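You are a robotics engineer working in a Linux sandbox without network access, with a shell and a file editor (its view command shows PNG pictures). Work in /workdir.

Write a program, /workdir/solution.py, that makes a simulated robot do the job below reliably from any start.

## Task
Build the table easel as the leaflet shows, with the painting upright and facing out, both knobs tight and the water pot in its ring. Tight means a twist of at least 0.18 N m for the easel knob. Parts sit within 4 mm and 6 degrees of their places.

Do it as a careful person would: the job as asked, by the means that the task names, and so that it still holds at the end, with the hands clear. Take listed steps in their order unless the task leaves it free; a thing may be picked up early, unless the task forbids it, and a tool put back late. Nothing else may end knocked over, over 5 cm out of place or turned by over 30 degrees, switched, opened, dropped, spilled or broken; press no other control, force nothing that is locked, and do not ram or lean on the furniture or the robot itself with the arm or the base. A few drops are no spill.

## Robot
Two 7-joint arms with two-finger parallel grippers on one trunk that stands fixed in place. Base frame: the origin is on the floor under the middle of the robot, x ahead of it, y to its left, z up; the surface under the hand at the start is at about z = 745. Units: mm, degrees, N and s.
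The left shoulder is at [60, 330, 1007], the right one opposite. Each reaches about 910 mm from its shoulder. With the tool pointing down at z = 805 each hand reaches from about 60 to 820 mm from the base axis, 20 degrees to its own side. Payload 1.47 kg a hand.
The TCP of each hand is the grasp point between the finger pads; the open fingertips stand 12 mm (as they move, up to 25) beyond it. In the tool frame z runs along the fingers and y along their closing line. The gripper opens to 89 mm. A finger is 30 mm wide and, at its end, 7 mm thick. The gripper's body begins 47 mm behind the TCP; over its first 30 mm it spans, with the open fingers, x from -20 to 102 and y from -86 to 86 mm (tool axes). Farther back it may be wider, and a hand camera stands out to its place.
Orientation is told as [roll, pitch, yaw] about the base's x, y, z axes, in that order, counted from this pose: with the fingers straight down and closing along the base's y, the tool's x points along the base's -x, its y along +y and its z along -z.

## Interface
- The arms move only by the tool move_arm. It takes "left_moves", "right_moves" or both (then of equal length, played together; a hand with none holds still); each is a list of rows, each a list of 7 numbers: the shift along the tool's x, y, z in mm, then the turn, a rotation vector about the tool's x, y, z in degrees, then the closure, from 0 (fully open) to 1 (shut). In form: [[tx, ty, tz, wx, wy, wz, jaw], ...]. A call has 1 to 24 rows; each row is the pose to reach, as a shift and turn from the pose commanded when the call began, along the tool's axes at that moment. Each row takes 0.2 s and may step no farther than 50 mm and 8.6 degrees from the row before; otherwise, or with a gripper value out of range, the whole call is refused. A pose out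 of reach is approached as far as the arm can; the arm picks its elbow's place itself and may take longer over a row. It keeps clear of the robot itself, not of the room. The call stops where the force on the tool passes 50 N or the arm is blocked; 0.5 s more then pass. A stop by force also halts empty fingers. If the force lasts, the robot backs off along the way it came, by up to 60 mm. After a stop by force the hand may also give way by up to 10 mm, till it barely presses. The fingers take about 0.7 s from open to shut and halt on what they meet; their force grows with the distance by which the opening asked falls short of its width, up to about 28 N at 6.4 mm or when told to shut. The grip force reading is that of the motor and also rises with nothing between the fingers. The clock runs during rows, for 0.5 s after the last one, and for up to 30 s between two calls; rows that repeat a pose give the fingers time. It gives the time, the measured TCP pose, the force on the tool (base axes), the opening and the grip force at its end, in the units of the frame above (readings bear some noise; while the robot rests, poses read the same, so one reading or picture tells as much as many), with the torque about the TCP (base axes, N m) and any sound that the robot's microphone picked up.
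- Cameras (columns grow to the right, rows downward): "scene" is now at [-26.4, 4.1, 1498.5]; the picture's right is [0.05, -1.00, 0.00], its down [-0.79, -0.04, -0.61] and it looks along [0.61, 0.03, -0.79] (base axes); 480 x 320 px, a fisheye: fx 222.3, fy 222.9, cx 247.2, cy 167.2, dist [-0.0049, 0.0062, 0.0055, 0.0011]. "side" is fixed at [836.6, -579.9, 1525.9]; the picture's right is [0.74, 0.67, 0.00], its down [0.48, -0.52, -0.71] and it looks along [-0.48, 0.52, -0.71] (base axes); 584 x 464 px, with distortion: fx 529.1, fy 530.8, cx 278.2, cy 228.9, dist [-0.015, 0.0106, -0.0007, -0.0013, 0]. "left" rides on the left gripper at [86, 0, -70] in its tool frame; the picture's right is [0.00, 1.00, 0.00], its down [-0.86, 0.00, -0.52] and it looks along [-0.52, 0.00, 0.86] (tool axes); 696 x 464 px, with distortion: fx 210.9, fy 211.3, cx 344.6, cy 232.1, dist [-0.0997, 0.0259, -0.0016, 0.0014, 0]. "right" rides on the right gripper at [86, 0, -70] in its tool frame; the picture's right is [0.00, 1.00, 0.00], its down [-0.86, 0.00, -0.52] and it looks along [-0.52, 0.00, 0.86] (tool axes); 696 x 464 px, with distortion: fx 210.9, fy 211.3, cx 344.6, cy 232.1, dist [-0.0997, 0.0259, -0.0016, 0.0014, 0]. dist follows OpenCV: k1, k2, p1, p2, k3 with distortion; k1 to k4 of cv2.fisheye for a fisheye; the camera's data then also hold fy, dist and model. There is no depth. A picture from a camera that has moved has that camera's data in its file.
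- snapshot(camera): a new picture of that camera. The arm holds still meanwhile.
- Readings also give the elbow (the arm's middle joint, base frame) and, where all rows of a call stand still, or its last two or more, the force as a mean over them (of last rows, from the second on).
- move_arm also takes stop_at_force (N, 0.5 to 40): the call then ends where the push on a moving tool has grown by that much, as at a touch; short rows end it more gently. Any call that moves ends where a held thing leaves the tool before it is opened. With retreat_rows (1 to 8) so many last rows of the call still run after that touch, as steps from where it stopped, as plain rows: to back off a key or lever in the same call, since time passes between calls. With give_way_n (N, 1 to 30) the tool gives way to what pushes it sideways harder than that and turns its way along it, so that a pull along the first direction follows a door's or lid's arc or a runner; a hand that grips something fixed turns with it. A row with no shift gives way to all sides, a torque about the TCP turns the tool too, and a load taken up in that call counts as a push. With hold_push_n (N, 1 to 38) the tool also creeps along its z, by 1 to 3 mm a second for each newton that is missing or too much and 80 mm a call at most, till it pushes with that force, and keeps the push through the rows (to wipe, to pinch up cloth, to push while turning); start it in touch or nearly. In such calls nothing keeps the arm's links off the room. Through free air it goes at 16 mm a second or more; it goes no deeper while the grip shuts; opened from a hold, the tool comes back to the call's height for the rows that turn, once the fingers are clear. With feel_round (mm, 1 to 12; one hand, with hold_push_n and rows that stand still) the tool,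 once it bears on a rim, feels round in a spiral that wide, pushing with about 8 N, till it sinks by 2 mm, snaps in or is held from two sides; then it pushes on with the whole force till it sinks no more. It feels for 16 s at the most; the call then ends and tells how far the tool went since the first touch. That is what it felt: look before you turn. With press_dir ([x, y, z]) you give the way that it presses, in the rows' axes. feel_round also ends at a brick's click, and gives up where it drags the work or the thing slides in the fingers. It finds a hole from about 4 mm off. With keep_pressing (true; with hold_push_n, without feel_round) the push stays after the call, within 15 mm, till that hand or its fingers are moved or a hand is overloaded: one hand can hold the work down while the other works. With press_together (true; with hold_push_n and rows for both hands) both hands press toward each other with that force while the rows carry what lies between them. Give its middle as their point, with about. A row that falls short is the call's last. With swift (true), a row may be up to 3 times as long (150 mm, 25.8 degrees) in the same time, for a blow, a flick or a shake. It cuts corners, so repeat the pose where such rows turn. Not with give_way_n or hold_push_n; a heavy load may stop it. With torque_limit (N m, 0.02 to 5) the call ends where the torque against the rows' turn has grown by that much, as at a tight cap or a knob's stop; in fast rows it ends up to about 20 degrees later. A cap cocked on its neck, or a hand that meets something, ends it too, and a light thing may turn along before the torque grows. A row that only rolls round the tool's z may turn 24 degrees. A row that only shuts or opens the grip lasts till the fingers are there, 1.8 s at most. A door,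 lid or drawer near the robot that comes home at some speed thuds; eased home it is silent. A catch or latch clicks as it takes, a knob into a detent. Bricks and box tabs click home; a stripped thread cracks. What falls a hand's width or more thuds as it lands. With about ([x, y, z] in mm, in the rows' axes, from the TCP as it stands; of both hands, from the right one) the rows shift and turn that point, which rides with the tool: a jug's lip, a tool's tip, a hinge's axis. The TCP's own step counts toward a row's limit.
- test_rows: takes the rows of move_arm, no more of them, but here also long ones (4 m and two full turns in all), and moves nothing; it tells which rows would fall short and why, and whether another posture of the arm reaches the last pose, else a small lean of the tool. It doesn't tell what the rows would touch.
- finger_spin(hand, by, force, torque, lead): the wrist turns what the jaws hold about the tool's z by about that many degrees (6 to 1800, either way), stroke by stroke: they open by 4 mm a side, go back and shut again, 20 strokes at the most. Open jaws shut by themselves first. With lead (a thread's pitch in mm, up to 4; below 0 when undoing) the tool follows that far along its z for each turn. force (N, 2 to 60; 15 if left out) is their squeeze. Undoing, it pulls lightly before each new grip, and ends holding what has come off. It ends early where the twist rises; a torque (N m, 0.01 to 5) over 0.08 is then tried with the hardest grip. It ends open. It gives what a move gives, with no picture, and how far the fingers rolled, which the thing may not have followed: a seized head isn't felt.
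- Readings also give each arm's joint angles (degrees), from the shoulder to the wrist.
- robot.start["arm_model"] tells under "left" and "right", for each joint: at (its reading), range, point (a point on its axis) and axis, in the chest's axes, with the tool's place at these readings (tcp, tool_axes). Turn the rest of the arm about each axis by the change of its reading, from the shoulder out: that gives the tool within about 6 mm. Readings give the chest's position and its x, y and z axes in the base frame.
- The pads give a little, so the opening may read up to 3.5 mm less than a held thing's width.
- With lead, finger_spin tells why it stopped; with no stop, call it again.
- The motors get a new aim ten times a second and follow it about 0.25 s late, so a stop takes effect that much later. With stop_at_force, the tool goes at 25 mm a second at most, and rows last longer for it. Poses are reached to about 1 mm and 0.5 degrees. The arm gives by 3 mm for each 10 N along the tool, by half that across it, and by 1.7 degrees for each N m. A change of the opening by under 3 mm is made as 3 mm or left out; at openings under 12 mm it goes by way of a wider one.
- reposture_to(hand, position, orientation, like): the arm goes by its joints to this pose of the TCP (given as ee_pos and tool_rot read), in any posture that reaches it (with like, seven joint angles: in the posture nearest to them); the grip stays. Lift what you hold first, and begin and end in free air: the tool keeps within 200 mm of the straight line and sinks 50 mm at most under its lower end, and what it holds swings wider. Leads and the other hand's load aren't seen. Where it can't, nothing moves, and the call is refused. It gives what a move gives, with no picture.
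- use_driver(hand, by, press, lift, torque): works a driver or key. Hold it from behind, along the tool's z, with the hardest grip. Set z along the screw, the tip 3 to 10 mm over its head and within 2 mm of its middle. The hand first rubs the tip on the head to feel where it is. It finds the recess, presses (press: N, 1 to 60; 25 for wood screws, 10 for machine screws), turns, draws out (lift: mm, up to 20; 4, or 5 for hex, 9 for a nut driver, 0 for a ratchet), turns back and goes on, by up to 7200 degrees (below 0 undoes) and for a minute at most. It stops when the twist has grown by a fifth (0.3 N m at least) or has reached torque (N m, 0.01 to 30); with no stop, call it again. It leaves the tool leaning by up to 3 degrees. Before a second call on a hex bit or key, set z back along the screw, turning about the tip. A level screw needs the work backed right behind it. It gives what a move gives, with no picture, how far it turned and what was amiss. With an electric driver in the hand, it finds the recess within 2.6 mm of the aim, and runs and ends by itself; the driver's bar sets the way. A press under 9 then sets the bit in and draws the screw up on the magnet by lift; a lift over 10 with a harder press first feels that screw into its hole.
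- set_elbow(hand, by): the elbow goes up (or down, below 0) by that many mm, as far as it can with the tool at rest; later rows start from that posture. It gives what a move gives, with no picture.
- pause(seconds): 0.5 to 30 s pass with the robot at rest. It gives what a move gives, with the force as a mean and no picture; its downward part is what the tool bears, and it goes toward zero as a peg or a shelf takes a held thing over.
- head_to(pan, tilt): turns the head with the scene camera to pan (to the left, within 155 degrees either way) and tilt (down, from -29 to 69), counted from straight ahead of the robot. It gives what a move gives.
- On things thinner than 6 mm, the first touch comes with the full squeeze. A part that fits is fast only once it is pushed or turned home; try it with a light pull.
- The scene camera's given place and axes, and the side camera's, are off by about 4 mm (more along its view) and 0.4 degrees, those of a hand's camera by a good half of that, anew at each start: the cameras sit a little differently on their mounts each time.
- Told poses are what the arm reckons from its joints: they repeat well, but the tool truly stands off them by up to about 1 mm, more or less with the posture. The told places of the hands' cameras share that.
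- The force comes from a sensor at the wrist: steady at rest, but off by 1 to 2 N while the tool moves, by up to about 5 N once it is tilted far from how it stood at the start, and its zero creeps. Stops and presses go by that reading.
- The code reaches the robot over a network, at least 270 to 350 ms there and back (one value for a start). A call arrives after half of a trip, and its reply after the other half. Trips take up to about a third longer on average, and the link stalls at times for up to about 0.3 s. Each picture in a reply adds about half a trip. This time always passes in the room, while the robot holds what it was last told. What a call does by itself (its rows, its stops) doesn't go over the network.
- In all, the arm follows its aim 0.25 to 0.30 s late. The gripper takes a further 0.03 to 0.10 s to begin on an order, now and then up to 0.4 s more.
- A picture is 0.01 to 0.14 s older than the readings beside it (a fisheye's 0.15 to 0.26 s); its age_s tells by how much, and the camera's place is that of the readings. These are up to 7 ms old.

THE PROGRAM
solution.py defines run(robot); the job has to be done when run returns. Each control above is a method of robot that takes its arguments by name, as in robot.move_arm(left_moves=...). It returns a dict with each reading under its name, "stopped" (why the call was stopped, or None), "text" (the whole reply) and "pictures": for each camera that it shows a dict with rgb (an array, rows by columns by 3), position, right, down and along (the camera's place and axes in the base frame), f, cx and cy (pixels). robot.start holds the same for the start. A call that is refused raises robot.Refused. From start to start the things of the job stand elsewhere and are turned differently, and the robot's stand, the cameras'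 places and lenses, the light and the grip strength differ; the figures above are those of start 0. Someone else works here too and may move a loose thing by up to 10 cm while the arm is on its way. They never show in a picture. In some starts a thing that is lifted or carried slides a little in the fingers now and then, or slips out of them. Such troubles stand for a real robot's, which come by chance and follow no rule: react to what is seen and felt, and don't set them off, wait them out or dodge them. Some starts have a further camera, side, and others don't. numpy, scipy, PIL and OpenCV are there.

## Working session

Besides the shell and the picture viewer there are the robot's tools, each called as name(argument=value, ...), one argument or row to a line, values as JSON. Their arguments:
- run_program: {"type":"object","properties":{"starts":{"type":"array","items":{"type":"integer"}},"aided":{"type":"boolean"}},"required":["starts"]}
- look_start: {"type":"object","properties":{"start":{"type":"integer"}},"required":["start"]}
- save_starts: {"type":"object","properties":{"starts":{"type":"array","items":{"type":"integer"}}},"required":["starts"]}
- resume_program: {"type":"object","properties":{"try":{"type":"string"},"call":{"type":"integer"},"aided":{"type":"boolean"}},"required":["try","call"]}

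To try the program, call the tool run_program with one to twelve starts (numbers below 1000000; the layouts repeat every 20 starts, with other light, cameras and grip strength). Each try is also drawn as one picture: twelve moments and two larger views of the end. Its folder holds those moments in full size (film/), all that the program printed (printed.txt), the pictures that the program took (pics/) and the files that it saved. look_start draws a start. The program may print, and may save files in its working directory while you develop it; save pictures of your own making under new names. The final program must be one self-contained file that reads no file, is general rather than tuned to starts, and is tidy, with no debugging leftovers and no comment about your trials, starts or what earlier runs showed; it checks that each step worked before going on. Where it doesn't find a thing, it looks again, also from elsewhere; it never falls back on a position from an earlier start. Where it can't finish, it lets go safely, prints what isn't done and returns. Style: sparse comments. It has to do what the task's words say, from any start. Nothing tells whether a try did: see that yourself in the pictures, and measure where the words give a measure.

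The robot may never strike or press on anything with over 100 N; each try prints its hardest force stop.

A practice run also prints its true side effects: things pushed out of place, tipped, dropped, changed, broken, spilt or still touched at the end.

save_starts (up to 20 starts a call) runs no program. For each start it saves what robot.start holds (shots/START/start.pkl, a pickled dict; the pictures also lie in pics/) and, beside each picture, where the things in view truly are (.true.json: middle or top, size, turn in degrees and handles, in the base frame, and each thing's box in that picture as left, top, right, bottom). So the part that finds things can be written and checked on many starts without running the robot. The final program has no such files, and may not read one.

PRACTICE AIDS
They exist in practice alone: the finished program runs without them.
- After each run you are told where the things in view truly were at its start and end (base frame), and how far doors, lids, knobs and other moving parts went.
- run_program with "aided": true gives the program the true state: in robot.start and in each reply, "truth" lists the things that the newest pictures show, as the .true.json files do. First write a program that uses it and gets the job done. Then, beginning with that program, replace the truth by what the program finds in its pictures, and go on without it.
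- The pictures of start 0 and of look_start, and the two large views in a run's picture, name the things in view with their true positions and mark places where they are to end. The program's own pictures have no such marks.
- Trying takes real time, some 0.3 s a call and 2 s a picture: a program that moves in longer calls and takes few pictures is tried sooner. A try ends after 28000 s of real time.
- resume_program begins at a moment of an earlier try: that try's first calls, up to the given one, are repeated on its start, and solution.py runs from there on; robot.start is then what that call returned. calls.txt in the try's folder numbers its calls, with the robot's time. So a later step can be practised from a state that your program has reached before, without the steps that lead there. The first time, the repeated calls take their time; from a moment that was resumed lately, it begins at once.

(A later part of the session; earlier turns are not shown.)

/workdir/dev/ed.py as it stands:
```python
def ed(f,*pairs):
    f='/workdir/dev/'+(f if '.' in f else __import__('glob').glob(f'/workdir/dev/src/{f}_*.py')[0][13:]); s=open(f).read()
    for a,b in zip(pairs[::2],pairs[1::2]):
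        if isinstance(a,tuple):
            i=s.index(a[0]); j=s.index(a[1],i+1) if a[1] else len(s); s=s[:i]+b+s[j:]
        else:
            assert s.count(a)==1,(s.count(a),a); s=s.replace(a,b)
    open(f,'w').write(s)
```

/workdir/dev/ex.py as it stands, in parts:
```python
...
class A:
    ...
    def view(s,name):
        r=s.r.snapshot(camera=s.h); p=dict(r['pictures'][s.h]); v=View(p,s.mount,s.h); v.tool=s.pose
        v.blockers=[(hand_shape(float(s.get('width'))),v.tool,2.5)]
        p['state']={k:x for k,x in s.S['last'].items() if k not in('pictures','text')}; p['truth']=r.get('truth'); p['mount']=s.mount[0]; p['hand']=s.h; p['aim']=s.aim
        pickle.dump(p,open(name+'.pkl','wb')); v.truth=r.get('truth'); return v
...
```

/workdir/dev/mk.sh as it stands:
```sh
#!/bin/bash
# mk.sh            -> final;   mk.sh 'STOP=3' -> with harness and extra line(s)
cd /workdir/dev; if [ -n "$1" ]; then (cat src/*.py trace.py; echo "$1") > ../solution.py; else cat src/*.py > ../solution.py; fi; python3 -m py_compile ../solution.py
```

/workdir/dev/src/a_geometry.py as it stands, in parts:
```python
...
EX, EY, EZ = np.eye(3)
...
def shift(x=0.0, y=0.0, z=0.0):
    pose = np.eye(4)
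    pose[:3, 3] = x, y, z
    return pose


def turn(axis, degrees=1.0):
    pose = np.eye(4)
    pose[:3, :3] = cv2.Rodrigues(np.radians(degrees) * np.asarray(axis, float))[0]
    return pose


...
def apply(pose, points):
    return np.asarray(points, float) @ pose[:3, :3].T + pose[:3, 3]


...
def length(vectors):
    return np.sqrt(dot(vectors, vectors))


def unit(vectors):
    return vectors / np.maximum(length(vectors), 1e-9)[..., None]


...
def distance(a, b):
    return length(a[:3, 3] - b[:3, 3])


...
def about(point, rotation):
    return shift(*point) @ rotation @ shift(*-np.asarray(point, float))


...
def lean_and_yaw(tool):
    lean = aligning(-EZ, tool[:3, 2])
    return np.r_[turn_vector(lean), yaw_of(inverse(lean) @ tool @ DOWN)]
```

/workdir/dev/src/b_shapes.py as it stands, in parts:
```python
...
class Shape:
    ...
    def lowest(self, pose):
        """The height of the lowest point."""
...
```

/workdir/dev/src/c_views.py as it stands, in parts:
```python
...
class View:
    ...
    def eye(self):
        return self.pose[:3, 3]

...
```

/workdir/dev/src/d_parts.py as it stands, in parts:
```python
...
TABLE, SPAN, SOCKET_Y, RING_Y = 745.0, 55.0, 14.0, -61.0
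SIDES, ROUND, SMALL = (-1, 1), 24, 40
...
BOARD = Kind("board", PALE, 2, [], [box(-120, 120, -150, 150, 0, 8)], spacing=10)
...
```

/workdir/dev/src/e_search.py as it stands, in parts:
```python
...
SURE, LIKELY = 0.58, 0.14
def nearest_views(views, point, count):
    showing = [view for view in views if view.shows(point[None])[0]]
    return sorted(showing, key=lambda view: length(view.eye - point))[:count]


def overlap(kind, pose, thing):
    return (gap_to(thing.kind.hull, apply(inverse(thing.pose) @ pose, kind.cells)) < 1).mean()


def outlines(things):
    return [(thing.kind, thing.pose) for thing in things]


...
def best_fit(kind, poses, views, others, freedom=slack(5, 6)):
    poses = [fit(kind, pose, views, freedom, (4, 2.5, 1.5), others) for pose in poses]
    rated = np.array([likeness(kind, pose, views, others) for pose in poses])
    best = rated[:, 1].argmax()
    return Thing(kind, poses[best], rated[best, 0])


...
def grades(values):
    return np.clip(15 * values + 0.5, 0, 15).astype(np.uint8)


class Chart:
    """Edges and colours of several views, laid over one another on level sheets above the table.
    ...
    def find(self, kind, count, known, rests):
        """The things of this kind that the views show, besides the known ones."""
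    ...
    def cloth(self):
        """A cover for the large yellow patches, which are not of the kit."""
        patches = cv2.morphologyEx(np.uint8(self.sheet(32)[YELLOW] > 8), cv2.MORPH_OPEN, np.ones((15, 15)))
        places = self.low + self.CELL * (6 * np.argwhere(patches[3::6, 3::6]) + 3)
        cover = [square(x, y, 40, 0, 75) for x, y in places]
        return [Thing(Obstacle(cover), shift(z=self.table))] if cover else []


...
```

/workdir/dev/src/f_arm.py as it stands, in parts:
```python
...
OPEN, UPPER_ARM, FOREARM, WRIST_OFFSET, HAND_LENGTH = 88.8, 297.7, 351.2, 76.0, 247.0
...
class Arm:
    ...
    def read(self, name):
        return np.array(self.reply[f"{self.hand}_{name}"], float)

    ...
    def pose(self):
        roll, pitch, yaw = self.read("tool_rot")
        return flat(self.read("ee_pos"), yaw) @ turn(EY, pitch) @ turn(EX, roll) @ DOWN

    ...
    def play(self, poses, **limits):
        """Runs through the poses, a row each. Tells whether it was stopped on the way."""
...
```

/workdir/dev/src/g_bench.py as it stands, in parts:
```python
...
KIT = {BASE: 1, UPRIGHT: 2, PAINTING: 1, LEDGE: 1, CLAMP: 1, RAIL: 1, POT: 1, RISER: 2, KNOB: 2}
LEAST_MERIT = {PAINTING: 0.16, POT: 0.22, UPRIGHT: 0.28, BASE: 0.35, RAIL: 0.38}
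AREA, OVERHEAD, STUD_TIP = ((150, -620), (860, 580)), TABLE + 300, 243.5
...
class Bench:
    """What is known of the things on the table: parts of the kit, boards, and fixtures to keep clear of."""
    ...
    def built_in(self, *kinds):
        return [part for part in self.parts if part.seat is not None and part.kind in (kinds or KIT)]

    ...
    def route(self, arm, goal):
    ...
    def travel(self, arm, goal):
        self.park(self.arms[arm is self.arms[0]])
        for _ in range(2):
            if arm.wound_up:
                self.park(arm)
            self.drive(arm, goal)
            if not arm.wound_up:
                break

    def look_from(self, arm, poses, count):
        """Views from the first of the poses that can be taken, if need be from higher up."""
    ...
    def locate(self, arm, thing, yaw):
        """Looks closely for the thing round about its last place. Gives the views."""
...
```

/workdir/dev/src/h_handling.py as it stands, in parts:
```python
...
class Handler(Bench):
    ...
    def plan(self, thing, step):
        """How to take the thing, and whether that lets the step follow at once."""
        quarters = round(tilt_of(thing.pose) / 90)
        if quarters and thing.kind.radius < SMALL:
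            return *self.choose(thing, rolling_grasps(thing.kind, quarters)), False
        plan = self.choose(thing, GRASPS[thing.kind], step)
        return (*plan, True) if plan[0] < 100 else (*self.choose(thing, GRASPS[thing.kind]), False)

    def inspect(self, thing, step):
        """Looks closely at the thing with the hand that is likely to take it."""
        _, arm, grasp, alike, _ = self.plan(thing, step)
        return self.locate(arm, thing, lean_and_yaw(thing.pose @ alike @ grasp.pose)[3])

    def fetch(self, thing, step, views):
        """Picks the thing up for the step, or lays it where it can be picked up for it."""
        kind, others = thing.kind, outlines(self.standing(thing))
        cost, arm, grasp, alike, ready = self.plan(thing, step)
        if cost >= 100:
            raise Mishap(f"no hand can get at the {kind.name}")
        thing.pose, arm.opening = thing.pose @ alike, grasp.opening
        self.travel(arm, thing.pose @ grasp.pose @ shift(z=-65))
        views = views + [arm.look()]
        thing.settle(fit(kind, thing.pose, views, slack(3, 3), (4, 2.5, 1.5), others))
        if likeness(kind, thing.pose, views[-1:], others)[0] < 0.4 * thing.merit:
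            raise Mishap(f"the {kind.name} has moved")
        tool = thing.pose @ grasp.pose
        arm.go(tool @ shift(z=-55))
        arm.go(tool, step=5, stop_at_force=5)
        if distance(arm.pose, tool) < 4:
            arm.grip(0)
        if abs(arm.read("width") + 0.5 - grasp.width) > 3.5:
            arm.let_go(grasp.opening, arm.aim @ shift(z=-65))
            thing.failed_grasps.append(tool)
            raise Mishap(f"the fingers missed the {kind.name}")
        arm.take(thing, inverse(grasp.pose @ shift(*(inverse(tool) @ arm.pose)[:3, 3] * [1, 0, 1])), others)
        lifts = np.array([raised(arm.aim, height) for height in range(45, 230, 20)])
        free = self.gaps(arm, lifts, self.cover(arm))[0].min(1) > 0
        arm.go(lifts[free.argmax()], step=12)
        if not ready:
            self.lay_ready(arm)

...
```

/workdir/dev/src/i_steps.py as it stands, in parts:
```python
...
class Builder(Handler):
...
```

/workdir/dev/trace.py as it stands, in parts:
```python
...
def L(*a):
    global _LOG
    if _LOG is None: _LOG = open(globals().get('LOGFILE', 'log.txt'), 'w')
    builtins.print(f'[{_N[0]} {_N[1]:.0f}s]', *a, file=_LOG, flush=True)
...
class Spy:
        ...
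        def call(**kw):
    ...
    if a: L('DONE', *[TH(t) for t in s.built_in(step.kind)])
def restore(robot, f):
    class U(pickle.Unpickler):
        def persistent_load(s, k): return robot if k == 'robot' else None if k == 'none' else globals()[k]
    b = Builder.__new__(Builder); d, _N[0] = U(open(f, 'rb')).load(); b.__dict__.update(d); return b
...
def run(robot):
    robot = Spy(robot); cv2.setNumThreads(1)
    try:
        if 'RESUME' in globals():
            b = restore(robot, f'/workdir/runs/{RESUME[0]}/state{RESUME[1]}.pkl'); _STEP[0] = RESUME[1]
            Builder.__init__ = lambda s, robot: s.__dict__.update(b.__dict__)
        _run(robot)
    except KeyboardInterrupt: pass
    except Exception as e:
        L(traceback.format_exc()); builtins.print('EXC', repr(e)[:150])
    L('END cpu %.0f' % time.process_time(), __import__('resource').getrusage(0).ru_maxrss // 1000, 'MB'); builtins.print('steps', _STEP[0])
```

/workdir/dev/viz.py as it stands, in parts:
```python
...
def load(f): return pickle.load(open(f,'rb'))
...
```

```bash
cd /workdir; sed -n 60,80p runs/018_start25/calls.txt | cut -c1-150; cd dev; cat > t.py <<'E'
from ed import ed
ed('e',
('def polish(', 'def grades('), '''def polish(thing, views, others):
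    """Fits from the thing's pose and from a little beside it, till that leads nowhere else."""
    kind, nudges = thing.kind, [np.eye(4)]
    for axis, side in itertools.product(np.eye(3), SIDES):
        lever = length(np.cross(kind.points - kind.middle, axis)).max()
        nudges += [shift(*8 * side * axis), about(kind.middle, turn(axis, side * min(400 / lever, 28)))]
        nudges += [shift(*far * side * axis) for far in (16, 24, 32) if lever < kind.radius / 2]
    sight = unit(thing.middle - np.mean([view.eye for view in views], axis=0))
    leaps = [shift(*depth * sight) for depth in (0, -20, -10, 10, 20)]
    leaps.append(about(thing.middle, turn(EZ, kind.period(thing.pose) / 2)))
    thing = best_fit(kind, [leap @ thing.pose for leap in leaps], views, others)
    for _ in range(4):
        before, thing = thing, best_fit(kind, [thing.pose @ nudge for nudge in nudges], views, others)
        if thing.merit < before.merit + 0.01:
            break
    return thing


def has_room(thing, others):
    return (thing.kind.lowest(thing.pose) > TABLE - 12
            and all(overlap(thing.kind, thing.pose, other) < 0.15 for other in others if isinstance(other.kind, Kind)))


''',
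"""            period = 360 / kind.fold if abs(rest[2, 2]) > 0.99 else 360
""", """            period = kind.period(rest)
""",
('    def find(self, kind', '    def cloth('), '''    def find(self, kind, count, known, fallen=False):
        """The things of this kind that the views show, besides the known ones. Fallen ones may lie any way."""
        rests = kind.rests if fallen or kind.radius < SMALL else kind.rests[:1]
        lifts = (0,) if kind is BOARD else (0, 8, 16, 28, 40) if fallen else (0, 8, 16)
        guesses = [pose for _, pose in self.guesses(kind, rests, lifts)
                   if all(overlap(kind, pose, thing) < 0.15 + 0.2 * fallen for thing in known)]
        found = []
        for _ in range(count + 4 + 4 * fallen):
            if not guesses or sum(thing.merit > SURE for thing in found) >= count:
                break
            middle = apply(guesses[0], kind.middle)
            views = nearest_views(self.views, middle, 4)
            poses = [pose for pose in guesses if length(apply(pose, kind.middle) - middle) < 16]
            poses += [about(middle, turn(EZ, 180)) @ pose for pose in poses if kind.period(pose) == 360]
            thing = best_fit(kind, poses, views, outlines(known))
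            if fallen and thing.merit > LIKELY:
                thing = polish(thing, views, outlines(known))
            found += [thing] * bool(has_room(thing, known))
            guesses = [guess for guess in guesses if length(apply(guess, kind.middle) - middle) >= 16
                       and (thing.merit < SURE or overlap(kind, guess, thing) < 0.15)]
        things = []
        for thing in sorted(found, key=lambda thing: -thing.merit):
            if thing.merit > LIKELY and has_room(thing, things):
                things.append(thing)
        return things[:count]

''')
ed('d', '''    def painted(self, eye):''', '''    def period(self, pose):
        """The turn about the vertical that leaves it alike, lying so."""
        return 360 / self.fold if abs(pose[2, 2]) > 0.7 else 360

    def painted(self, eye):''')
ed('g', """            rests = kind.rests if fallen or kind.radius < SMALL else kind.rests[:1]
            self.parts += chart.find(kind, KIT[kind] - len(self.built_in(kind)), self.parts, rests)
""", """            self.parts += chart.find(kind, KIT[kind] - len(self.built_in(kind)), self.parts, fallen)
""", "chart.find(BOARD, 2, [], BOARD.rests)", "chart.find(BOARD, 2, [])")
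E
python3 t.py; grep -n "def locate" -A22 src/g_bench.py; cd ..; grep -h LOCATE runs/016*/log.txt | sed -E 's/.*\] ([a-z ]+) \[.* m([0-9.]+).*/\1 \2/' | sort | awk '{k=$1; a[k]=a[k]" "$NF} END{for(k in a) print k, a[k]}'
```

```text
60 138.8 s move_arm
61 139.2 s snapshot
62 141.2 s move_arm
63 141.6 s snapshot
64 145.7 s move_arm
65 146.1 s snapshot
66 148.0 s move_arm
67 148.3 s snapshot
68 153.4 s move_arm
69 153.7 s snapshot
70 155.2 s move_arm
71 158.4 s move_arm
72 159.9 s move_arm
73 160.3 s snapshot
74 162.4 s move_arm
75 165.1 s move_arm
76 169.7 s move_arm
77 174.6 s move_arm
78 174.9 s snapshot
79 177.0 s move_arm
80 177.4 s snapshot
197:    def locate(self, arm, thing, yaw):
198-        """Looks closely for the thing round about its last place. Gives the views."""
199-        kind, middle = thing.kind, thing.middle
200-        above = tool_pose(middle + 165 * EZ, yaw)
201-        offsets = (0, 50), (-30, -50), (60, 0), (-70, 0), (50, 90), (50, -90), (-70, 90), (-70, -90)
202-        views = self.look_from(arm, [above @ shift(*offset) for offset in offsets], 2)
203-        known = self.standing(thing) if kind is not BASE else self.standing(thing, *self.built_in())
204-        best = polish(thing, views, outlines(known))
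205-        if best.merit < SURE or kind.fold == ROUND:
206-            reach = 130 + kind.radius
207-            chart = Chart(views, middle[:2] - reach, middle[:2] + reach, TABLE)
208-            chart.top[:] = 1
209-            found = [polish(other, views, outlines(known)) for other in chart.find(kind, 1, known, kind.rests)]
210-            best = max([best] + found, key=lambda other: other.merit)
211-        thing.merit = best.merit * (best.merit > LEAST_MERIT.get(kind, 0.44))
212-        if not thing.merit:
213-            raise Mishap(f"the {kind.name} is no longer where it was")
214-        thing.settle(best.pose)
215-        return views
216-
217-    def check_base(self, arm, views):
218-        """Brings the base's pose up to date. Tells whether it still stood where it was."""
219-        base, others = self.base, outlines(self.standing(self.base))
ledge  0.71 0.71 0.72 0.73 0.73 0.74 0.76
water  0.34 0.38 0.45 0.47
painting  0.22 0.30 0.30 0.31 0.33 0.34 0.34
upright  0.44 0.48 0.53 0.53 0.54 0.54 0.55 0.57 0.57 0.58 0.59 0.61 0.61 0.63 0.66 0.67
riser  0.66 0.67 0.69 0.72 0.72 0.75 0.75 0.75 0.76 0.77 0.77 0.78 0.80 0.80 0.82 0.82
knob  0.00 0.25 0.28 0.29 0.40 0.56 0.72 0.73 0.74 0.74 0.75 0.78 0.78 0.78 0.78 0.78 0.78 0.78 0.78 0.78 0.78 0.79 0.80 0.81 0.81 0.82 0.82 0.85 0.86 0.86
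clamp  0.73 0.76 0.77 0.80 0.81 0.83 0.85
head  0.58 0.60 0.61 0.61 0.63 0.64 0.64
```

```bash
cd /workdir/dev; grep -c has_room src/e_search.py; cat > t.py <<'E'
from ed import ed
ed('g', ('        best = polish(thing, views, outlines(known))', '        if not thing.merit:'), '''        best, least, reach = polish(thing, views, outlines(known)), LEAST_MERIT.get(kind, 0.44), 150 + kind.radius
        best.merit *= has_room(best, [other for other in known if other.kind is kind])
        for fallen, enough in ((False, 1 if kind.fold == ROUND else SURE), (True, least + 0.05)):
            if best.merit < enough:
                chart = Chart(views, middle[:2] - reach, middle[:2] + reach, TABLE)
                chart.top[:] = 1
                found = [polish(other, views, outlines(known)) for other in chart.find(kind, 1, known, fallen)]
                best = max([best] + [other for other in found if has_room(other, known)], key=lambda other: other.merit)
        thing.merit = best.merit * (best.merit > least)
''', 'UPRIGHT: 0.28', 'UPRIGHT: 0.33')
ed('h', ('''        _, arm, grasp, alike, _ = self.plan(thing, step)''', '    def fetch('), '''        for _ in range(2):
            middle, (_, arm, grasp, alike, _) = thing.middle, self.plan(thing, step)
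            views = self.locate(arm, thing, lean_and_yaw(thing.pose @ alike @ grasp.pose)[3])
            if length(thing.middle - middle) < 50:
                break
        return views

''')
ed('trace.py', """            Builder.__init__ = lambda""", """            for a in b.arms:
                a.reply = robot.start
                if distance(a.aim, a.pose) > 3: a.aim = a.pose
            if 'FIX' in globals(): FIX(b)
            Builder.__init__ = lambda""")
E
python3 t.py; ./mk.sh 'RESUME=("018_start25",1); STOP=2
def FIX(b):
    _N[0]=75; b.loose(UPRIGHT)[0].pose=flat([545,-19,753],0); b.arms[0].opening=0'
```

```text
3
```

resume_program(
  try="018_start25",
  call=75,
  aided=true,
)

```text
start 25: the program ran to its end; ended at 585 s after 173 calls; force stops 0; side effects: ea post0 is still touched; picture: runs/019_start25/film.png
truly, at the start (base frame, mm): easel base middle [526.0, -74.0, 759.0], turned -96.0 degrees; easel upright middle [625.0, 240.0, 872.0], turned -90.0 degrees; riser block middle [599.0, 303.0, 761.0], turned -80.0 degrees; easel upright middle [625.0, 170.0, 872.0], turned -90.0 degrees; riser block middle [555.0, 150.0, 764.0], turned -90.0 degrees; canvas ledge middle [472.0, 170.0, 765.0], turned -90.0 degrees; flower painting middle [629.0, -305.0, 813.0], turned -90.0 degrees; clamp bar middle [540.0, -305.0, 773.0], turned -90.0 degrees; head rail middle [390.0, 170.0, 766.0], turned -90.0 degrees; blue water pot middle [475.0, -261.0, 771.0], turned 101.0 degrees; easel knob middle [336.0, -373.0, 757.0], turned 178.0 degrees; easel knob middle [560.0, -456.0, 757.0], turned -173.0 degrees; easel fittings board middle [519.0, -306.0, 758.0], turned -90.0 degrees; easel parts board middle [510.0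, 170.0, 761.0], turned -90.0 degrees
truly, at the end (base frame, mm): easel base middle [526.0, -74.0, 759.0], turned -96.0 degrees; easel upright middle [251.0, 530.0, 969.0], turned 0.0 degrees; riser block middle [599.0, 303.0, 761.0], turned -80.0 degrees; easel upright middle [535.0, -130.0, 870.0], turned -6.0 degrees; riser block middle [555.0, 150.0, 764.0], turned -90.0 degrees; canvas ledge middle [472.0, 170.0, 765.0], turned -90.0 degrees; flower painting middle [629.0, -305.0, 813.0], turned -90.0 degrees; clamp bar middle [540.0, -305.0, 773.0], turned -90.0 degrees; head rail middle [390.0, 170.0, 766.0], turned -90.0 degrees; blue water pot middle [475.0, -261.0, 771.0], turned 101.0 degrees; easel knob middle [336.0, -373.0, 757.0], turned 178.0 degrees; easel knob middle [560.0, -456.0, 757.0], turned -173.0 degrees
80 the upright is no longer where it was.
99 no upright is to be seen.
119 no upright is to be seen.
142 the upright is no longer where it was.
161 no upright is to be seen.
180 no upright is to be seen.
204 the upright is no longer where it was.
223 no upright is to be seen.
247 the upright is no longer where it was.
247 Stopped, as the upright is no longer where it was. Not in place: upright, painting, ledge, clamp bar, head rai
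steps 2
```

```bash
cd /workdir/dev; cat > t.py <<'E'
from ed import ed
ed('trace.py', "def restore(robot, f):", '''_RNG = []; _DROPPED = set()
def _drive(s, arm, goal, _f=Bench.drive):
    if not _RNG: _RNG.append(np.random.default_rng(int(abs(arm.robot.start['left_ee_pos'][0]) * 10) + globals().get('SEED', 0)))
    if arm.load and id(arm.load) not in _DROPPED and 'DROP' in globals():
        _DROPPED.add(id(arm.load))
        if _RNG[0].random() < DROP.get(arm.load.kind, 0):
            poses = s.route(arm, goal); arm.play(poses[:max(1, int(len(poses) * _RNG[0].uniform(0.15, 1)))])
            L('DROP', arm.load.kind.name, apply(arm.pose @ arm.hold, arm.load.kind.middle))
            jaw = 1 - (arm.read('width') + 5) / OPEN
            arm.call(arm.robot.move_arm, **{arm.hand + '_moves': [[0, 0, 0, 0, 0, 0, jaw]] * 4}); arm.play([arm.aim])
    return _f(s, arm, goal)
Bench.drive = _drive
def restore(robot, f):''')
E
python3 t.py; ./mk.sh 'STOP=99; MAXT=2200; MAXR=4500; DROP={UPRIGHT:.4,RISER:.4,LEDGE:.6,CLAMP:.6,RAIL:.6,KNOB:.3,POT:.8}'
```

```text
(no output)
```

run_program(
  starts=[41,44,46,48,49,52,54,57],
  aided=true,
)

```text
start 41: the program ran to its end; ended at 1113 s after 575 calls; force stops 0; side effects: none; picture: runs/020_start41/film.png
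truly, at the start (base frame, mm): easel base middle [447.0, -33.0, 759.0], turned -98.0 degrees; easel upright middle [508.0, 286.0, 872.0], turned -91.0 degrees; riser block middle [493.0, 381.0, 756.0], turned -97.0 degrees; easel upright middle [507.0, 216.0, 872.0], turned -91.0 degrees; riser block middle [319.0, 151.0, 764.0], turned 123.0 degrees; canvas ledge middle [398.0, 332.0, 765.0], turned -82.0 degrees; flower painting middle [492.0, -262.0, 813.0], turned -91.0 degrees; clamp bar middle [402.0, -261.0, 773.0], turned -91.0 degrees; head rail middle [272.0, 220.0, 766.0], turned -91.0 degrees; blue water pot middle [322.0, -217.0, 771.0], turned 143.0 degrees; easel knob middle [272.0, -421.0, 757.0], turned 152.0 degrees; easel knob middle [331.0, -416.0, 757.0], turned -159.0 degrees; easel parts board middle [392.0, 218.0, 761.0], turned -91.0 degrees; easel fittings board middle [382.0, -261.0, 758.0], turned -91.0 degrees
truly, at the end (base frame, mm): easel base middle [447.0, -33.0, 759.0], turned -98.0 degrees; easel upright middle [469.0, 20.0, 870.0], turned -99.0 degrees; riser block middle [468.0, 20.0, 784.0], turned 171.0 degrees; easel upright middle [453.0, -89.0, 870.0], turned -99.0 degrees; riser block middle [453.0, -89.0, 784.0], turned -11.0 degrees; canvas ledge middle [451.0, -34.0, 807.0], turned -98.0 degrees; flower painting middle [437.0, -32.0, 867.0], turned -98.0 degrees; clamp bar middle [448.0, -33.0, 937.0], turned -98.0 degrees; head rail middle [460.0, -35.0, 972.0], turned 82.0 degrees; blue water pot middle [386.0, -24.0, 769.0], turned 151.0 degrees; easel knob middle [469.0, 20.0, 989.0], turned -15.0 degrees; easel knob middle [454.0, -89.0, 989.0], turned -140.0 degrees; yellow t-shirt middle [555.0, -586.0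, 773.0], its own corners (two of the hem, then the upper outer ends) [[492.0, -568.0, 747.0], [521.0, -655.0, 747.0], [551.0, -682.0, 746.0], [511.0, -504.0, 746.0]], the middle of its top edge [655.0, -607.0, 747.0], 20% lying open; easel fittings board middle [382.0, -261.0, 758.0], turned -91.0 degrees
473 the water pot slipped out of the fingers.
573 The easel is built.
steps 11

start 44: the program ran to its end; ended at 1030 s after 533 calls; force stops 0; side effects: none; picture: runs/020_start44/film.png
truly, at the start (base frame, mm): easel base middle [446.0, 12.0, 759.0], turned -105.0 degrees; easel upright middle [618.0, 368.0, 872.0], turned -88.0 degrees; riser block middle [534.0, 327.0, 764.0], turned 97.0 degrees; easel upright middle [620.0, 298.0, 872.0], turned -88.0 degrees; riser block middle [614.0, 249.0, 764.0], turned 82.0 degrees; canvas ledge middle [467.0, 293.0, 765.0], turned -88.0 degrees; flower painting middle [648.0, -252.0, 813.0], turned -89.0 degrees; clamp bar middle [559.0, -253.0, 773.0], turned -89.0 degrees; head rail middle [385.0, 290.0, 766.0], turned -88.0 degrees; blue water pot middle [496.0, -190.0, 771.0], turned 93.0 degrees; easel knob middle [408.0, -272.0, 765.0], turned 137.0 degrees; easel knob middle [345.0, -312.0, 757.0], turned -103.0 degrees; easel parts board middle [505.0, 294.0, 761.0], turned -88.0 degrees; easel fittings board middle [538.0, -253.0, 758.0], turned -89.0 degrees
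truly, at the end (base frame, mm): easel base middle [446.0, 13.0, 759.0], turned -105.0 degrees; easel upright middle [476.0, 61.0, 870.0], turned 74.0 degrees; riser block middle [475.0, 62.0, 784.0], turned 164.0 degrees; easel upright middle [447.0, -44.0, 870.0], turned -105.0 degrees; riser block middle [445.0, -44.0, 784.0], turned 72.0 degrees; canvas ledge middle [451.0, 11.0, 807.0], turned -106.0 degrees; flower painting middle [439.0, 18.0, 867.0], turned -106.0 degrees; clamp bar middle [449.0, 12.0, 937.0], turned -106.0 degrees; head rail middle [462.0, 7.0, 972.0], turned 75.0 degrees; blue water pot middle [388.0, 29.0, 769.0], turned 36.0 degrees; easel knob middle [448.0, -45.0, 989.0], turned -158.0 degrees; easel knob middle [478.0, 61.0, 989.0], turned -11.0 degrees
365 the knob slipped out of the fingers.
508 the water pot slipped out of the fingers.
530 The easel is built.
steps 11

start 46: the program ran to its end; ended at 226 s after 98 calls; force stops 0; side effects: none; picture: runs/020_start46/film.png
truly, at the start (base frame, mm): easel base middle [464.0, 4.0, 759.0], turned -88.0 degrees; easel upright middle [567.0, 297.0, 872.0], turned -93.0 degrees; riser block middle [550.0, 356.0, 762.0], turned 85.0 degrees; easel upright middle [564.0, 227.0, 872.0], turned -93.0 degrees; riser block middle [541.0, 154.0, 764.0], turned 118.0 degrees; canvas ledge middle [411.0, 235.0, 765.0], turned -93.0 degrees; flower painting middle [570.0, -260.0, 813.0], turned -90.0 degrees; clamp bar middle [472.0, -291.0, 773.0], turned -89.0 degrees; head rail middle [329.0, 239.0, 766.0], turned -93.0 degrees; blue water pot middle [370.0, -228.0, 771.0], turned 105.0 degrees; easel knob middle [297.0, -283.0, 759.0], turned -88.0 degrees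; easel knob middle [445.0, -402.0, 757.0], turned -77.0 degrees; easel parts board middle [449.0, 233.0, 761.0], turned -93.0 degrees; easel fittings board middle [460.0, -260.0, 758.0], turned -90.0 degrees
truly, at the end (base frame, mm): easel base middle [464.0, 4.0, 759.0], turned -88.0 degrees; easel upright middle [567.0, 297.0, 872.0], turned -93.0 degrees; riser block middle [549.0, 359.0, 761.0], turned 85.0 degrees; easel upright middle [536.0, 270.0, 783.0], turned -144.0 degrees; riser block middle [541.0, 154.0, 764.0], turned 118.0 degrees; canvas ledge middle [411.0, 235.0, 765.0], turned -93.0 degrees; flower painting middle [570.0, -260.0, 813.0], turned -90.0 degrees; clamp bar middle [472.0, -291.0, 773.0], turned -89.0 degrees; head rail middle [329.0, 239.0, 766.0], turned -93.0 degrees; blue water pot middle [370.0, -228.0, 771.0], turned 105.0 degrees; easel knob middle [297.0, -283.0, 759.0], turned -88.0 degrees; easel knob middle [445.0, -402.0, 757.0], turned -77.0 degrees
59 the upright slipped out of the fingers.
67 no hand can get at the upright.
72 no hand can get at the upright.
76 no hand can get at the upright.
80 no hand can get at the upright.
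84 no hand can get at the upright.
88 no hand can get at the upright.
92 no hand can get at the upright.
96 no hand can get at the upright.
96 Stopped, as no hand can get at the upright. Not in place: upright, upright, painting, ledge, clamp bar, head r
steps 1

start 48: the program ran to its end; ended at 216 s after 99 calls; force stops 5, the hardest at 59 N; side effects: none; picture: runs/020_start48/film.png
truly, at the start (base frame, mm): easel base middle [399.0, -72.0, 759.0], turned 103.0 degrees; easel upright middle [575.0, 240.0, 872.0], turned -90.0 degrees; riser block middle [565.0, 300.0, 761.0], turned 76.0 degrees; easel upright middle [575.0, 170.0, 872.0], turned -90.0 degrees; riser block middle [388.0, 115.0, 764.0], turned 99.0 degrees; canvas ledge middle [419.0, 240.0, 765.0], turned -82.0 degrees; flower painting middle [570.0, -310.0, 813.0], turned -90.0 degrees; clamp bar middle [481.0, -310.0, 773.0], turned -90.0 degrees; head rail middle [340.0, 170.0, 766.0], turned -90.0 degrees; blue water pot middle [374.0, -256.0, 771.0], turned -170.0 degrees; easel knob middle [291.0, -338.0, 757.0], turned 11.0 degrees; easel knob middle [513.0, -459.0, 757.0], turned 61.0 degrees; easel parts board middle [460.0, 170.0, 761.0], turned -90.0 degrees; easel fittings board middle [460.0, -310.0, 758.0], turned -90.0 degrees
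truly, at the end (base frame, mm): easel base middle [387.0, -112.0, 759.0], turned 82.0 degrees; easel upright middle [519.0, 143.0, 872.0], turned -97.0 degrees; riser block middle [564.0, 300.0, 756.0], turned 71.0 degrees; easel upright middle [611.0, -91.0, 754.0], turned 164.0 degrees; riser block middle [317.0, 40.0, 764.0], turned 92.0 degrees; canvas ledge middle [364.0, 159.0, 765.0], turned -90.0 degrees; flower painting middle [569.0, -313.0, 813.0], turned -89.0 degrees; clamp bar middle [480.0, -314.0, 773.0], turned -90.0 degrees; head rail middle [276.0, 101.0, 766.0], turned -97.0 degrees; blue water pot middle [373.0, -260.0, 771.0], turned -169.0 degrees; easel knob middle [291.0, -338.0, 757.0], turned 11.0 degrees; easel knob middle [513.0, -459.0, 757.0], turned 61.0 degrees; easel fittings board middle [459.0, -314.0, 758.0], turned -89.0 degrees
58 the upright slipped out of the fingers.
67 the upright is no longer where it was.
81 the left hand is held up on its way.
83 the left hand is held up on its way.
85 the left hand is held up on its way.
87 the left hand is held up on its way.
89 the left hand is held up on its way.
91 the left hand is held up on its way.
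93 the left hand is held up on its way.
93 Stopped, as the left hand is held up on its way. Not in place: upright, upright, painting, ledge, clamp bar, h
steps 1

start 49: the program ran to its end; ended at 261 s after 112 calls; force stops 0; side effects: none; picture: runs/020_start49/film.png
truly, at the start (base frame, mm): easel base middle [483.0, 73.0, 759.0], turned -95.0 degrees; easel upright middle [575.0, 390.0, 872.0], turned -90.0 degrees; riser block middle [488.0, 484.0, 756.0], turned -107.0 degrees; easel upright middle [575.0, 320.0, 872.0], turned -90.0 degrees; riser block middle [513.0, 271.0, 764.0], turned 8.0 degrees; canvas ledge middle [423.0, 348.0, 765.0], turned 87.0 degrees; flower painting middle [570.0, -160.0, 813.0], turned -90.0 degrees; clamp bar middle [508.0, -230.0, 772.0], turned 92.0 degrees; head rail middle [340.0, 320.0, 766.0], turned -90.0 degrees; blue water pot middle [485.0, -92.0, 771.0], turned 51.0 degrees; easel knob middle [392.0, -304.0, 757.0], turned -106.0 degrees; easel knob middle [638.0, -281.0, 757.0], turned -137.0 degrees; easel fittings board middle [460.0, -160.0, 758.0], turned -90.0 degrees; easel parts board middle [460.0, 320.0, 761.0], turned -90.0 degrees
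truly, at the end (base frame, mm): easel base middle [474.0, 73.0, 759.0], turned -98.0 degrees; easel upright middle [575.0, 390.0, 872.0], turned -90.0 degrees; riser block middle [488.0, 484.0, 756.0], turned -107.0 degrees; easel upright middle [509.0, -60.0, 760.0], turned -6.0 degrees; riser block middle [513.0, 271.0, 764.0], turned 8.0 degrees; canvas ledge middle [423.0, 348.0, 765.0], turned 87.0 degrees; flower painting middle [570.0, -160.0, 813.0], turned -90.0 degrees; clamp bar middle [508.0, -230.0, 772.0], turned 92.0 degrees; head rail middle [340.0, 320.0, 766.0], turned -90.0 degrees; blue water pot middle [488.0, -97.0, 771.0], turned 56.0 degrees; easel knob middle [392.0, -304.0, 757.0], turned -106.0 degrees; easel knob middle [638.0, -281.0, 757.0], turned -137.0 degrees; easel parts board middle [460.0, 320.0, 761.0], turned -90.0 degrees
60 the upright slipped out of the fingers.
77 the upright slipped out of the fingers.
87 no hand can get at the upright.
91 no hand can get at the upright.
95 no hand can get at the upright.
99 no hand can get at the upright.
103 no hand can get at the upright.
107 no hand can get at the upright.
111 no hand can get at the upright.
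111 Stopped, as no hand can get at the upright. Not in place: upright, upright, painting, ledge, clamp bar, head r
steps 1

start 52: the program ran to its end; ended at 689 s after 342 calls; force stops 0; side effects: ea clamp was dropped, not set down; ea ledge was dropped, not set down; picture: runs/020_start52/film.png
truly, at the start (base frame, mm): easel base middle [509.0, 68.0, 759.0], turned -78.0 degrees; easel upright middle [625.0, 390.0, 872.0], turned -90.0 degrees; riser block middle [560.0, 470.0, 756.0], turned -8.0 degrees; easel upright middle [625.0, 320.0, 872.0], turned -90.0 degrees; riser block middle [617.0, 243.0, 764.0], turned 1.0 degrees; canvas ledge middle [472.0, 320.0, 765.0], turned -90.0 degrees; flower painting middle [620.0, -160.0, 813.0], turned -90.0 degrees; clamp bar middle [528.0, -287.0, 766.0], turned -65.0 degrees; head rail middle [390.0, 320.0, 766.0], turned -90.0 degrees; blue water pot middle [539.0, -155.0, 771.0], turned 107.0 degrees; easel knob middle [370.0, -234.0, 765.0], turned 177.0 degrees; easel knob middle [425.0, -240.0, 765.0], turned -90.0 degrees; easel fittings board middle [510.0, -160.0, 758.0], turned -90.0 degrees; easel parts board middle [510.0, 320.0, 761.0], turned -90.0 degrees
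truly, at the end (base frame, mm): easel base middle [528.0, 57.0, 762.0], turned -66.0 degrees; easel upright middle [563.0, 17.0, 874.0], turned -66.0 degrees; riser block middle [519.0, 114.0, 785.0], turned -157.0 degrees; easel upright middle [519.0, 118.0, 871.0], turned 114.0 degrees; riser block middle [563.0, 13.0, 788.0], turned -157.0 degrees; canvas ledge middle [532.0, 61.0, 810.0], turned -66.0 degrees; flower painting middle [523.0, 56.0, 870.0], turned -67.0 degrees; clamp bar middle [492.0, -193.0, 767.0], turned -77.0 degrees; head rail middle [390.0, 320.0, 766.0], turned -90.0 degrees; blue water pot middle [539.0, -155.0, 771.0], turned 107.0 degrees; easel knob middle [370.0, -234.0, 765.0], turned 177.0 degrees; easel knob middle [425.0, -240.0, 765.0], turned -90.0 degrees
60 the upright slipped out of the fingers.
68 the upright is no longer where it was.
146 the riser slipped out of the fingers.
191 the base has moved.
247 the ledge slipped out of the fingers.
309 the clamp bar slipped out of the fingers.
313 no hand can get at the clamp bar.
317 no hand can get at the clamp bar.
321 no hand can get at the clamp bar.
325 no hand can get at the clamp bar.
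329 no hand can get at the clamp bar.
333 no hand can get at the clamp bar.
337 no hand can get at the clamp bar.
341 no hand can get at the clamp bar.
341 Stopped, as no hand can get at the clamp bar. Not in place: clamp bar, head rail, water pot, knob, knob.
steps 7

start 54: the program ran to its end; ended at 827 s after 390 calls; force stops 0; side effects: none; picture: runs/020_start54/film.png
truly, at the start (base frame, mm): easel base middle [411.0, 32.0, 759.0], turned -101.0 degrees; easel upright middle [575.0, 340.0, 872.0], turned -90.0 degrees; riser block middle [514.0, 417.0, 756.0], turned 102.0 degrees; easel upright middle [575.0, 270.0, 872.0], turned -90.0 degrees; riser block middle [552.0, 222.0, 764.0], turned -98.0 degrees; canvas ledge middle [439.0, 271.0, 765.0], turned -94.0 degrees; flower painting middle [570.0, -210.0, 813.0], turned -90.0 degrees; clamp bar middle [481.0, -210.0, 773.0], turned -90.0 degrees; head rail middle [340.0, 270.0, 766.0], turned -90.0 degrees; blue water pot middle [327.0, -161.0, 771.0], turned -146.0 degrees; easel knob middle [458.0, -359.0, 757.0], turned -96.0 degrees; easel knob middle [290.0, -245.0, 757.0], turned -41.0 degrees; easel parts board middle [460.0, 270.0, 761.0], turned -90.0 degrees; easel fittings board middle [460.0, -210.0, 758.0], turned -90.0 degrees
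truly, at the end (base frame, mm): easel base middle [410.0, 32.0, 759.0], turned -102.0 degrees; easel upright middle [434.0, 82.0, 870.0], turned -102.0 degrees; riser block middle [434.0, 83.0, 784.0], turned 78.0 degrees; easel upright middle [412.0, -25.0, 870.0], turned 168.0 degrees; riser block middle [413.0, -25.0, 784.0], turned -102.0 degrees; canvas ledge middle [413.0, 31.0, 807.0], turned -102.0 degrees; flower painting middle [401.0, 37.0, 867.0], turned -102.0 degrees; clamp bar middle [550.0, -112.0, 771.0], turned -87.0 degrees; head rail middle [340.0, 270.0, 766.0], turned -90.0 degrees; blue water pot middle [327.0, -161.0, 771.0], turned -146.0 degrees; easel knob middle [458.0, -359.0, 757.0], turned -96.0 degrees; easel knob middle [290.0, -245.0, 757.0], turned -41.0 degrees
70 the upright is not seen on its seat.
107 the upright does not go into its socket.
119 the upright is not seen on its seat.
190 the riser slipped out of the fingers.
254 the ledge slipped out of the fingers.
316 the clamp bar slipped out of the fingers.
331 the fingers missed the clamp bar.
342 the fingers missed the clamp bar.
353 the fingers missed the clamp bar.
364 the fingers missed the clamp bar.
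375 the fingers missed the clamp bar.
380 no hand can get at the clamp bar.
384 no hand can get at the clamp bar.
388 no hand can get at the clamp bar.
388 Stopped, as no hand can get at the clamp bar. Not in place: clamp bar, head rail, water pot, knob, knob.
steps 7

start 57: the program ran to its end; ended at 604 s after 315 calls; force stops 0; side effects: none; picture: runs/020_start57/film.png
truly, at the start (base frame, mm): easel base middle [488.0, -26.0, 759.0], turned 78.0 degrees; easel upright middle [564.0, 343.0, 872.0], turned -73.0 degrees; riser block middle [512.0, 285.0, 764.0], turned -74.0 degrees; easel upright middle [584.0, 276.0, 872.0], turned -73.0 degrees; riser block middle [587.0, 195.0, 764.0], turned -74.0 degrees; canvas ledge middle [435.0, 235.0, 765.0], turned 117.0 degrees; flower painting middle [570.0, -260.0, 813.0], turned -90.0 degrees; clamp bar middle [482.0, -302.0, 773.0], turned 76.0 degrees; head rail middle [359.0, 209.0, 766.0], turned -73.0 degrees; blue water pot middle [325.0, -223.0, 771.0], turned -67.0 degrees; easel knob middle [385.0, -425.0, 757.0], turned 89.0 degrees; easel knob middle [639.0, -308.0, 757.0], turned -13.0 degrees; easel parts board middle [474.0, 243.0, 761.0], turned -73.0 degrees; easel fittings board middle [460.0, -260.0, 758.0], turned -90.0 degrees; easel leaflet middle [781.0, 52.0, 878.0], turned -91.0 degrees
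truly, at the end (base frame, mm): easel base middle [488.0, -26.0, 759.0], turned 78.0 degrees; easel upright middle [486.0, 31.0, 870.0], turned -102.0 degrees; riser block middle [486.0, 31.0, 784.0], turned 168.0 degrees; easel upright middle [463.0, -77.0, 870.0], turned -102.0 degrees; riser block middle [463.0, -77.0, 784.0], turned -102.0 degrees; canvas ledge middle [485.0, -25.0, 807.0], turned 78.0 degrees; flower painting middle [497.0, -27.0, 867.0], turned 78.0 degrees; clamp bar middle [488.0, -25.0, 937.0], turned 78.0 degrees; head rail middle [388.0, 61.0, 756.0], turned -107.0 degrees; blue water pot middle [325.0, -223.0, 771.0], turned -67.0 degrees; easel knob middle [385.0, -425.0, 757.0], turned 89.0 degrees; easel knob middle [639.0, -308.0, 757.0], turned -13.0 degrees
131 the riser slipped out of the fingers.
175 the ledge slipped out of the fingers.
266 the head rail slipped out of the fingers.
270 no hand can get at the head rail.
274 no hand can get at the head rail.
278 no hand can get at the head rail.
282 no hand can get at the head rail.
292 the fingers missed the head rail.
296 no hand can get at the head rail.
307 the fingers missed the head rail.
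313 no hand can get at the head rail.
313 Stopped, as no hand can get at the head rail. Not in place: head rail, water pot, knob, knob.
steps 8
```

```bash
cd /workdir; ./lg 20_48 55 97 fj | cut -c1-175
```

```text
55 l 4 [573.7 169.8 1003.5] [-0.1 0.2 89.5] F [-0.1 0.3 -0.3] Mz -0.01 w 15.2 J [-12 72 -64] 
56 l 4 [503.6 50.5 1002.7] [-0.2 0.1 95.1] F [0.2 0.5 -0.5] Mz -0.01 w 15.2 J [-11 71 -44] 
56 DROP upright [503.9 50.3 916.2]
57 l 4 [503.5 50.3 1002.6] [-0.1 0.1 95] F [0 0.4 0] Mz 0 w 20 J [-11 71 -45] 
58 l 1 [503.5 50.3 1002.6] [-0.1 0.1 95] F [0.1 0.3 0] Mz 0 w 0 J [-11 71 -45] 
58 !! Held up: the upright slipped out of the fingers.
58 PLAN 0 left g0 [-0.1 -0.1 0 95] True
59 l 2 [453.8 46.3 1036.4] [-0.2 0.1 95] F [0 0 0.4] Mz 0.01 w 0 J [-1 74 -48] 
61 l 4 [550.9 84.4 1036.4] [-0.1 0.1 95] F [0.1 0.3 -0.2] Mz 0.01 w 0 J [-15 79 -48] 
62 LOCATE [-159.6 111.8 -87.3] upright [344.1 162 784.2] y-4.4 t91.9 m0.43 TRUE d[-230.9 -78 -87.8] y-90 t0
62 PLAN 7 left g4 [-42.2 -17 0 -95.9] True
63 l 24 [405.6 151 956.7] [0.2 0 -108.9] F [0.2 0.2 0.2] Mz 0 w 0 J [17 62 84] 
64 l 2 [393.3 157.6 949] [0.1 0 -95.9] F [0 0.4 0.2] Mz 0 w 0 J [20 62 94] 
66 l 4 [290.7 137.2 949.7] [-0.1 0 -96] F [-0.1 0 -0.4] Mz 0.01 w 0 J [29 71 96] 
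67 LOCATE [0 0 0] upright [344.1 162 784.2] y-4.4 t91.9 m0.00 TRUE d[-230.9 -78 -87.8] y-90 t0
67 !! Held up: the upright is no longer where it was.
67 PLAN 0 left g0 [-0.1 0 0 87.2] True
68 l 24 [492 227.2 1016.2] [0.1 -0.1 112.5] F [0.3 0.1 -0.1] Mz 0.01 w 0 J [1 70 -55] 
69 l 4 [524.9 242.8 1026.8] [0 -0.1 87.2] F [-0.3 0.2 0.1] Mz 0 w 0 J [0 72 -82] 
71 l 4 [625.6 267.3 1026] [0.1 -0.1 87.3] F [-0.1 -0.1 -0.1] Mz 0 w 0 J [-3 78 -84] 
72 LOCATE [-0.1 -0.1 10.3] upright [574.3 239.5 871.8] y89.8 t0.1 m0.64 TRUE d[-0.7 -0.5 -0.2] y-90 t0
72 PLAN 0 left g0 [-0.1 0 0 89.8] True
73 l 4 [574 239.3 1023.5] [-0.1 0 89.6] F [-0.2 0.4 0.3] Mz 0 w 41.1 J [-1 74 -79] 
75 l 1 [574.4 239.6 1013.7] [0 0 90.1] F [-0.1 0.2 0.3] Mz 0.01 w 41.1 J [-1 72 -78] 
76 l 12 {5} [574.4 239.4 958] [0 0 90.1] F [0 0.1 0.5] Mz 0.01 w 41.1 J [-2 64 -78] 
77 l 1 [574.5 239.4 958.4] [0 0 90.1] F [0.1 0.1 0.7] Mz 0.01 w 14.8 J [-2 64 -78] 
79 l 4 [574.1 239.4 1003.5] [0 0 90.1] F [0.2 0 -0.5] Mz 0 w 5.5 J [-1 71 -78] 
80 l 7 [525.9 91.4 1003.2] [-1.4 -0.2 90.5] F [1.5 7.6 19.2] Mz 0.04 w 5.5 J [-3 69 -59] 
81 l 2 [524.8 88.5 1002.8] [-1.2 0.1 90.2] F [1.8 7.9 38] Mz 0.04 w 5.5 J [-3 69 -60] 
81 !! Held up: the left hand is held up on its way.
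82 l 2 [524.8 88.2 1003.4] [-1.6 0 90] F [0.8 4.1 1.3] Mz 0.04 w 5.5 J [-3 69 -59] stopped in row 2 (left hand): the force on the tool passed its limit at 57 N (the readings a
83 l 2 [524.3 86.5 1003.3] [-1.4 0.4 90] F [1.2 2 20.2] Mz 0.01 w 5.5 J [-3 69 -60] 
83 !! Held up: the left hand is held up on its way.
84 l 2 [523.9 85.5 1003.3] [-1.3 0.7 90] F [0.6 0 39.6] Mz 0.02 w 5.5 J [-2 69 -60] 
85 l 2 [524.6 86.4 1003.4] [-1.6 0.1 89.8] F [1.1 3.3 0.8] Mz 0.04 w 5.5 J [-3 69 -60] stopped in row 2 (left hand): the force on the tool passed its limit at 59 N (the readin
85 !! Held up: the left hand is held up on its way.
86 l 2 [524.2 85.5 1003.7] [-1.3 0.8 90.1] F [0.7 -0.4 20.8] Mz 0.04 w 5.5 J [-2 69 -60] 
87 l 2 [523.5 85.8 1003.1] [-1.3 0.6 89.6] F [0.6 -2.9 39.5] Mz 0 w 5.5 J [-2 69 -60] 
87 !! Held up: the left hand is held up on its way.
88 l 2 [525.5 87 1003.7] [-1.5 -0.1 90] F [0.9 3.1 1.3] Mz 0.04 w 5.5 J [-3 69 -59] stopped in row 2 (left hand): the force on the tool passed its limit at 58 N (the readings 
89 l 2 [524.3 85.6 1003.3] [-1.5 0.6 89.9] F [0.6 1.3 20.9] Mz 0.01 w 5.5 J [-3 68 -60] 
89 !! Held up: the left hand is held up on its way.
90 l 2 [523.9 85.6 1003.1] [-1.3 0.6 89.9] F [0.7 -2 39.5] Mz -0.04 w 5.5 J [-2 69 -60] 
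91 l 2 [524.9 87.3 1003.5] [-1.4 0.1 90] F [0.7 2.9 2.6] Mz 0.04 w 5.5 J [-3 69 -60] stopped in row 2 (left hand): the force on the tool passed its limit at 59 N (the readings
91 !! Held up: the left hand is held up on its way.
92 l 2 [524.3 85.9 1003.7] [-1.2 0.6 89.8] F [1.4 0.9 21.4] Mz 0 w 5.5 J [-2 69 -60] 
93 l 2 [523.7 86.2 1003.1] [-1.4 0.6 90] F [0.4 -1.9 40.3] Mz -0.02 w 5.5 J [-2 69 -60] 
93 !! Held up: the left hand is held up on its way.
93 !! Stopped, as the left hand is held up on its way Not in place: upright, upright, painting, ledge, clamp bar, head rail, water pot, riser, riser, knob, knob.
94 l 2 [525.7 87.3 1003.7] [-1.4 0.2 89.9] F [0.8 2.7 2.5] Mz 0.05 w 5.5 J [-3 69 -60] stopped in row 2 (left hand): the force on the tool passed its limit at 59 N (the readin
95 l 2 [524.1 86.1 1003.3] [-1.7 0.5 89.9] F [0.8 1 22.3] Mz 0.03 w 5.5 J [-3 68 -60] 
96 l 24 {3} [525.5 86.2 1003.7] [-1.9 0.4 90] F [0.7 2.5 2.2] Mz 0.06 w 5.5 J [-3 68 -59] TOUCH
97 l 1 [525.6 85.7 1004.2] [-1.9 0.4 90] F [-0.2 -0.1 2.3] Mz 0.01 w 18.1 J [-3 68 -59] 
```

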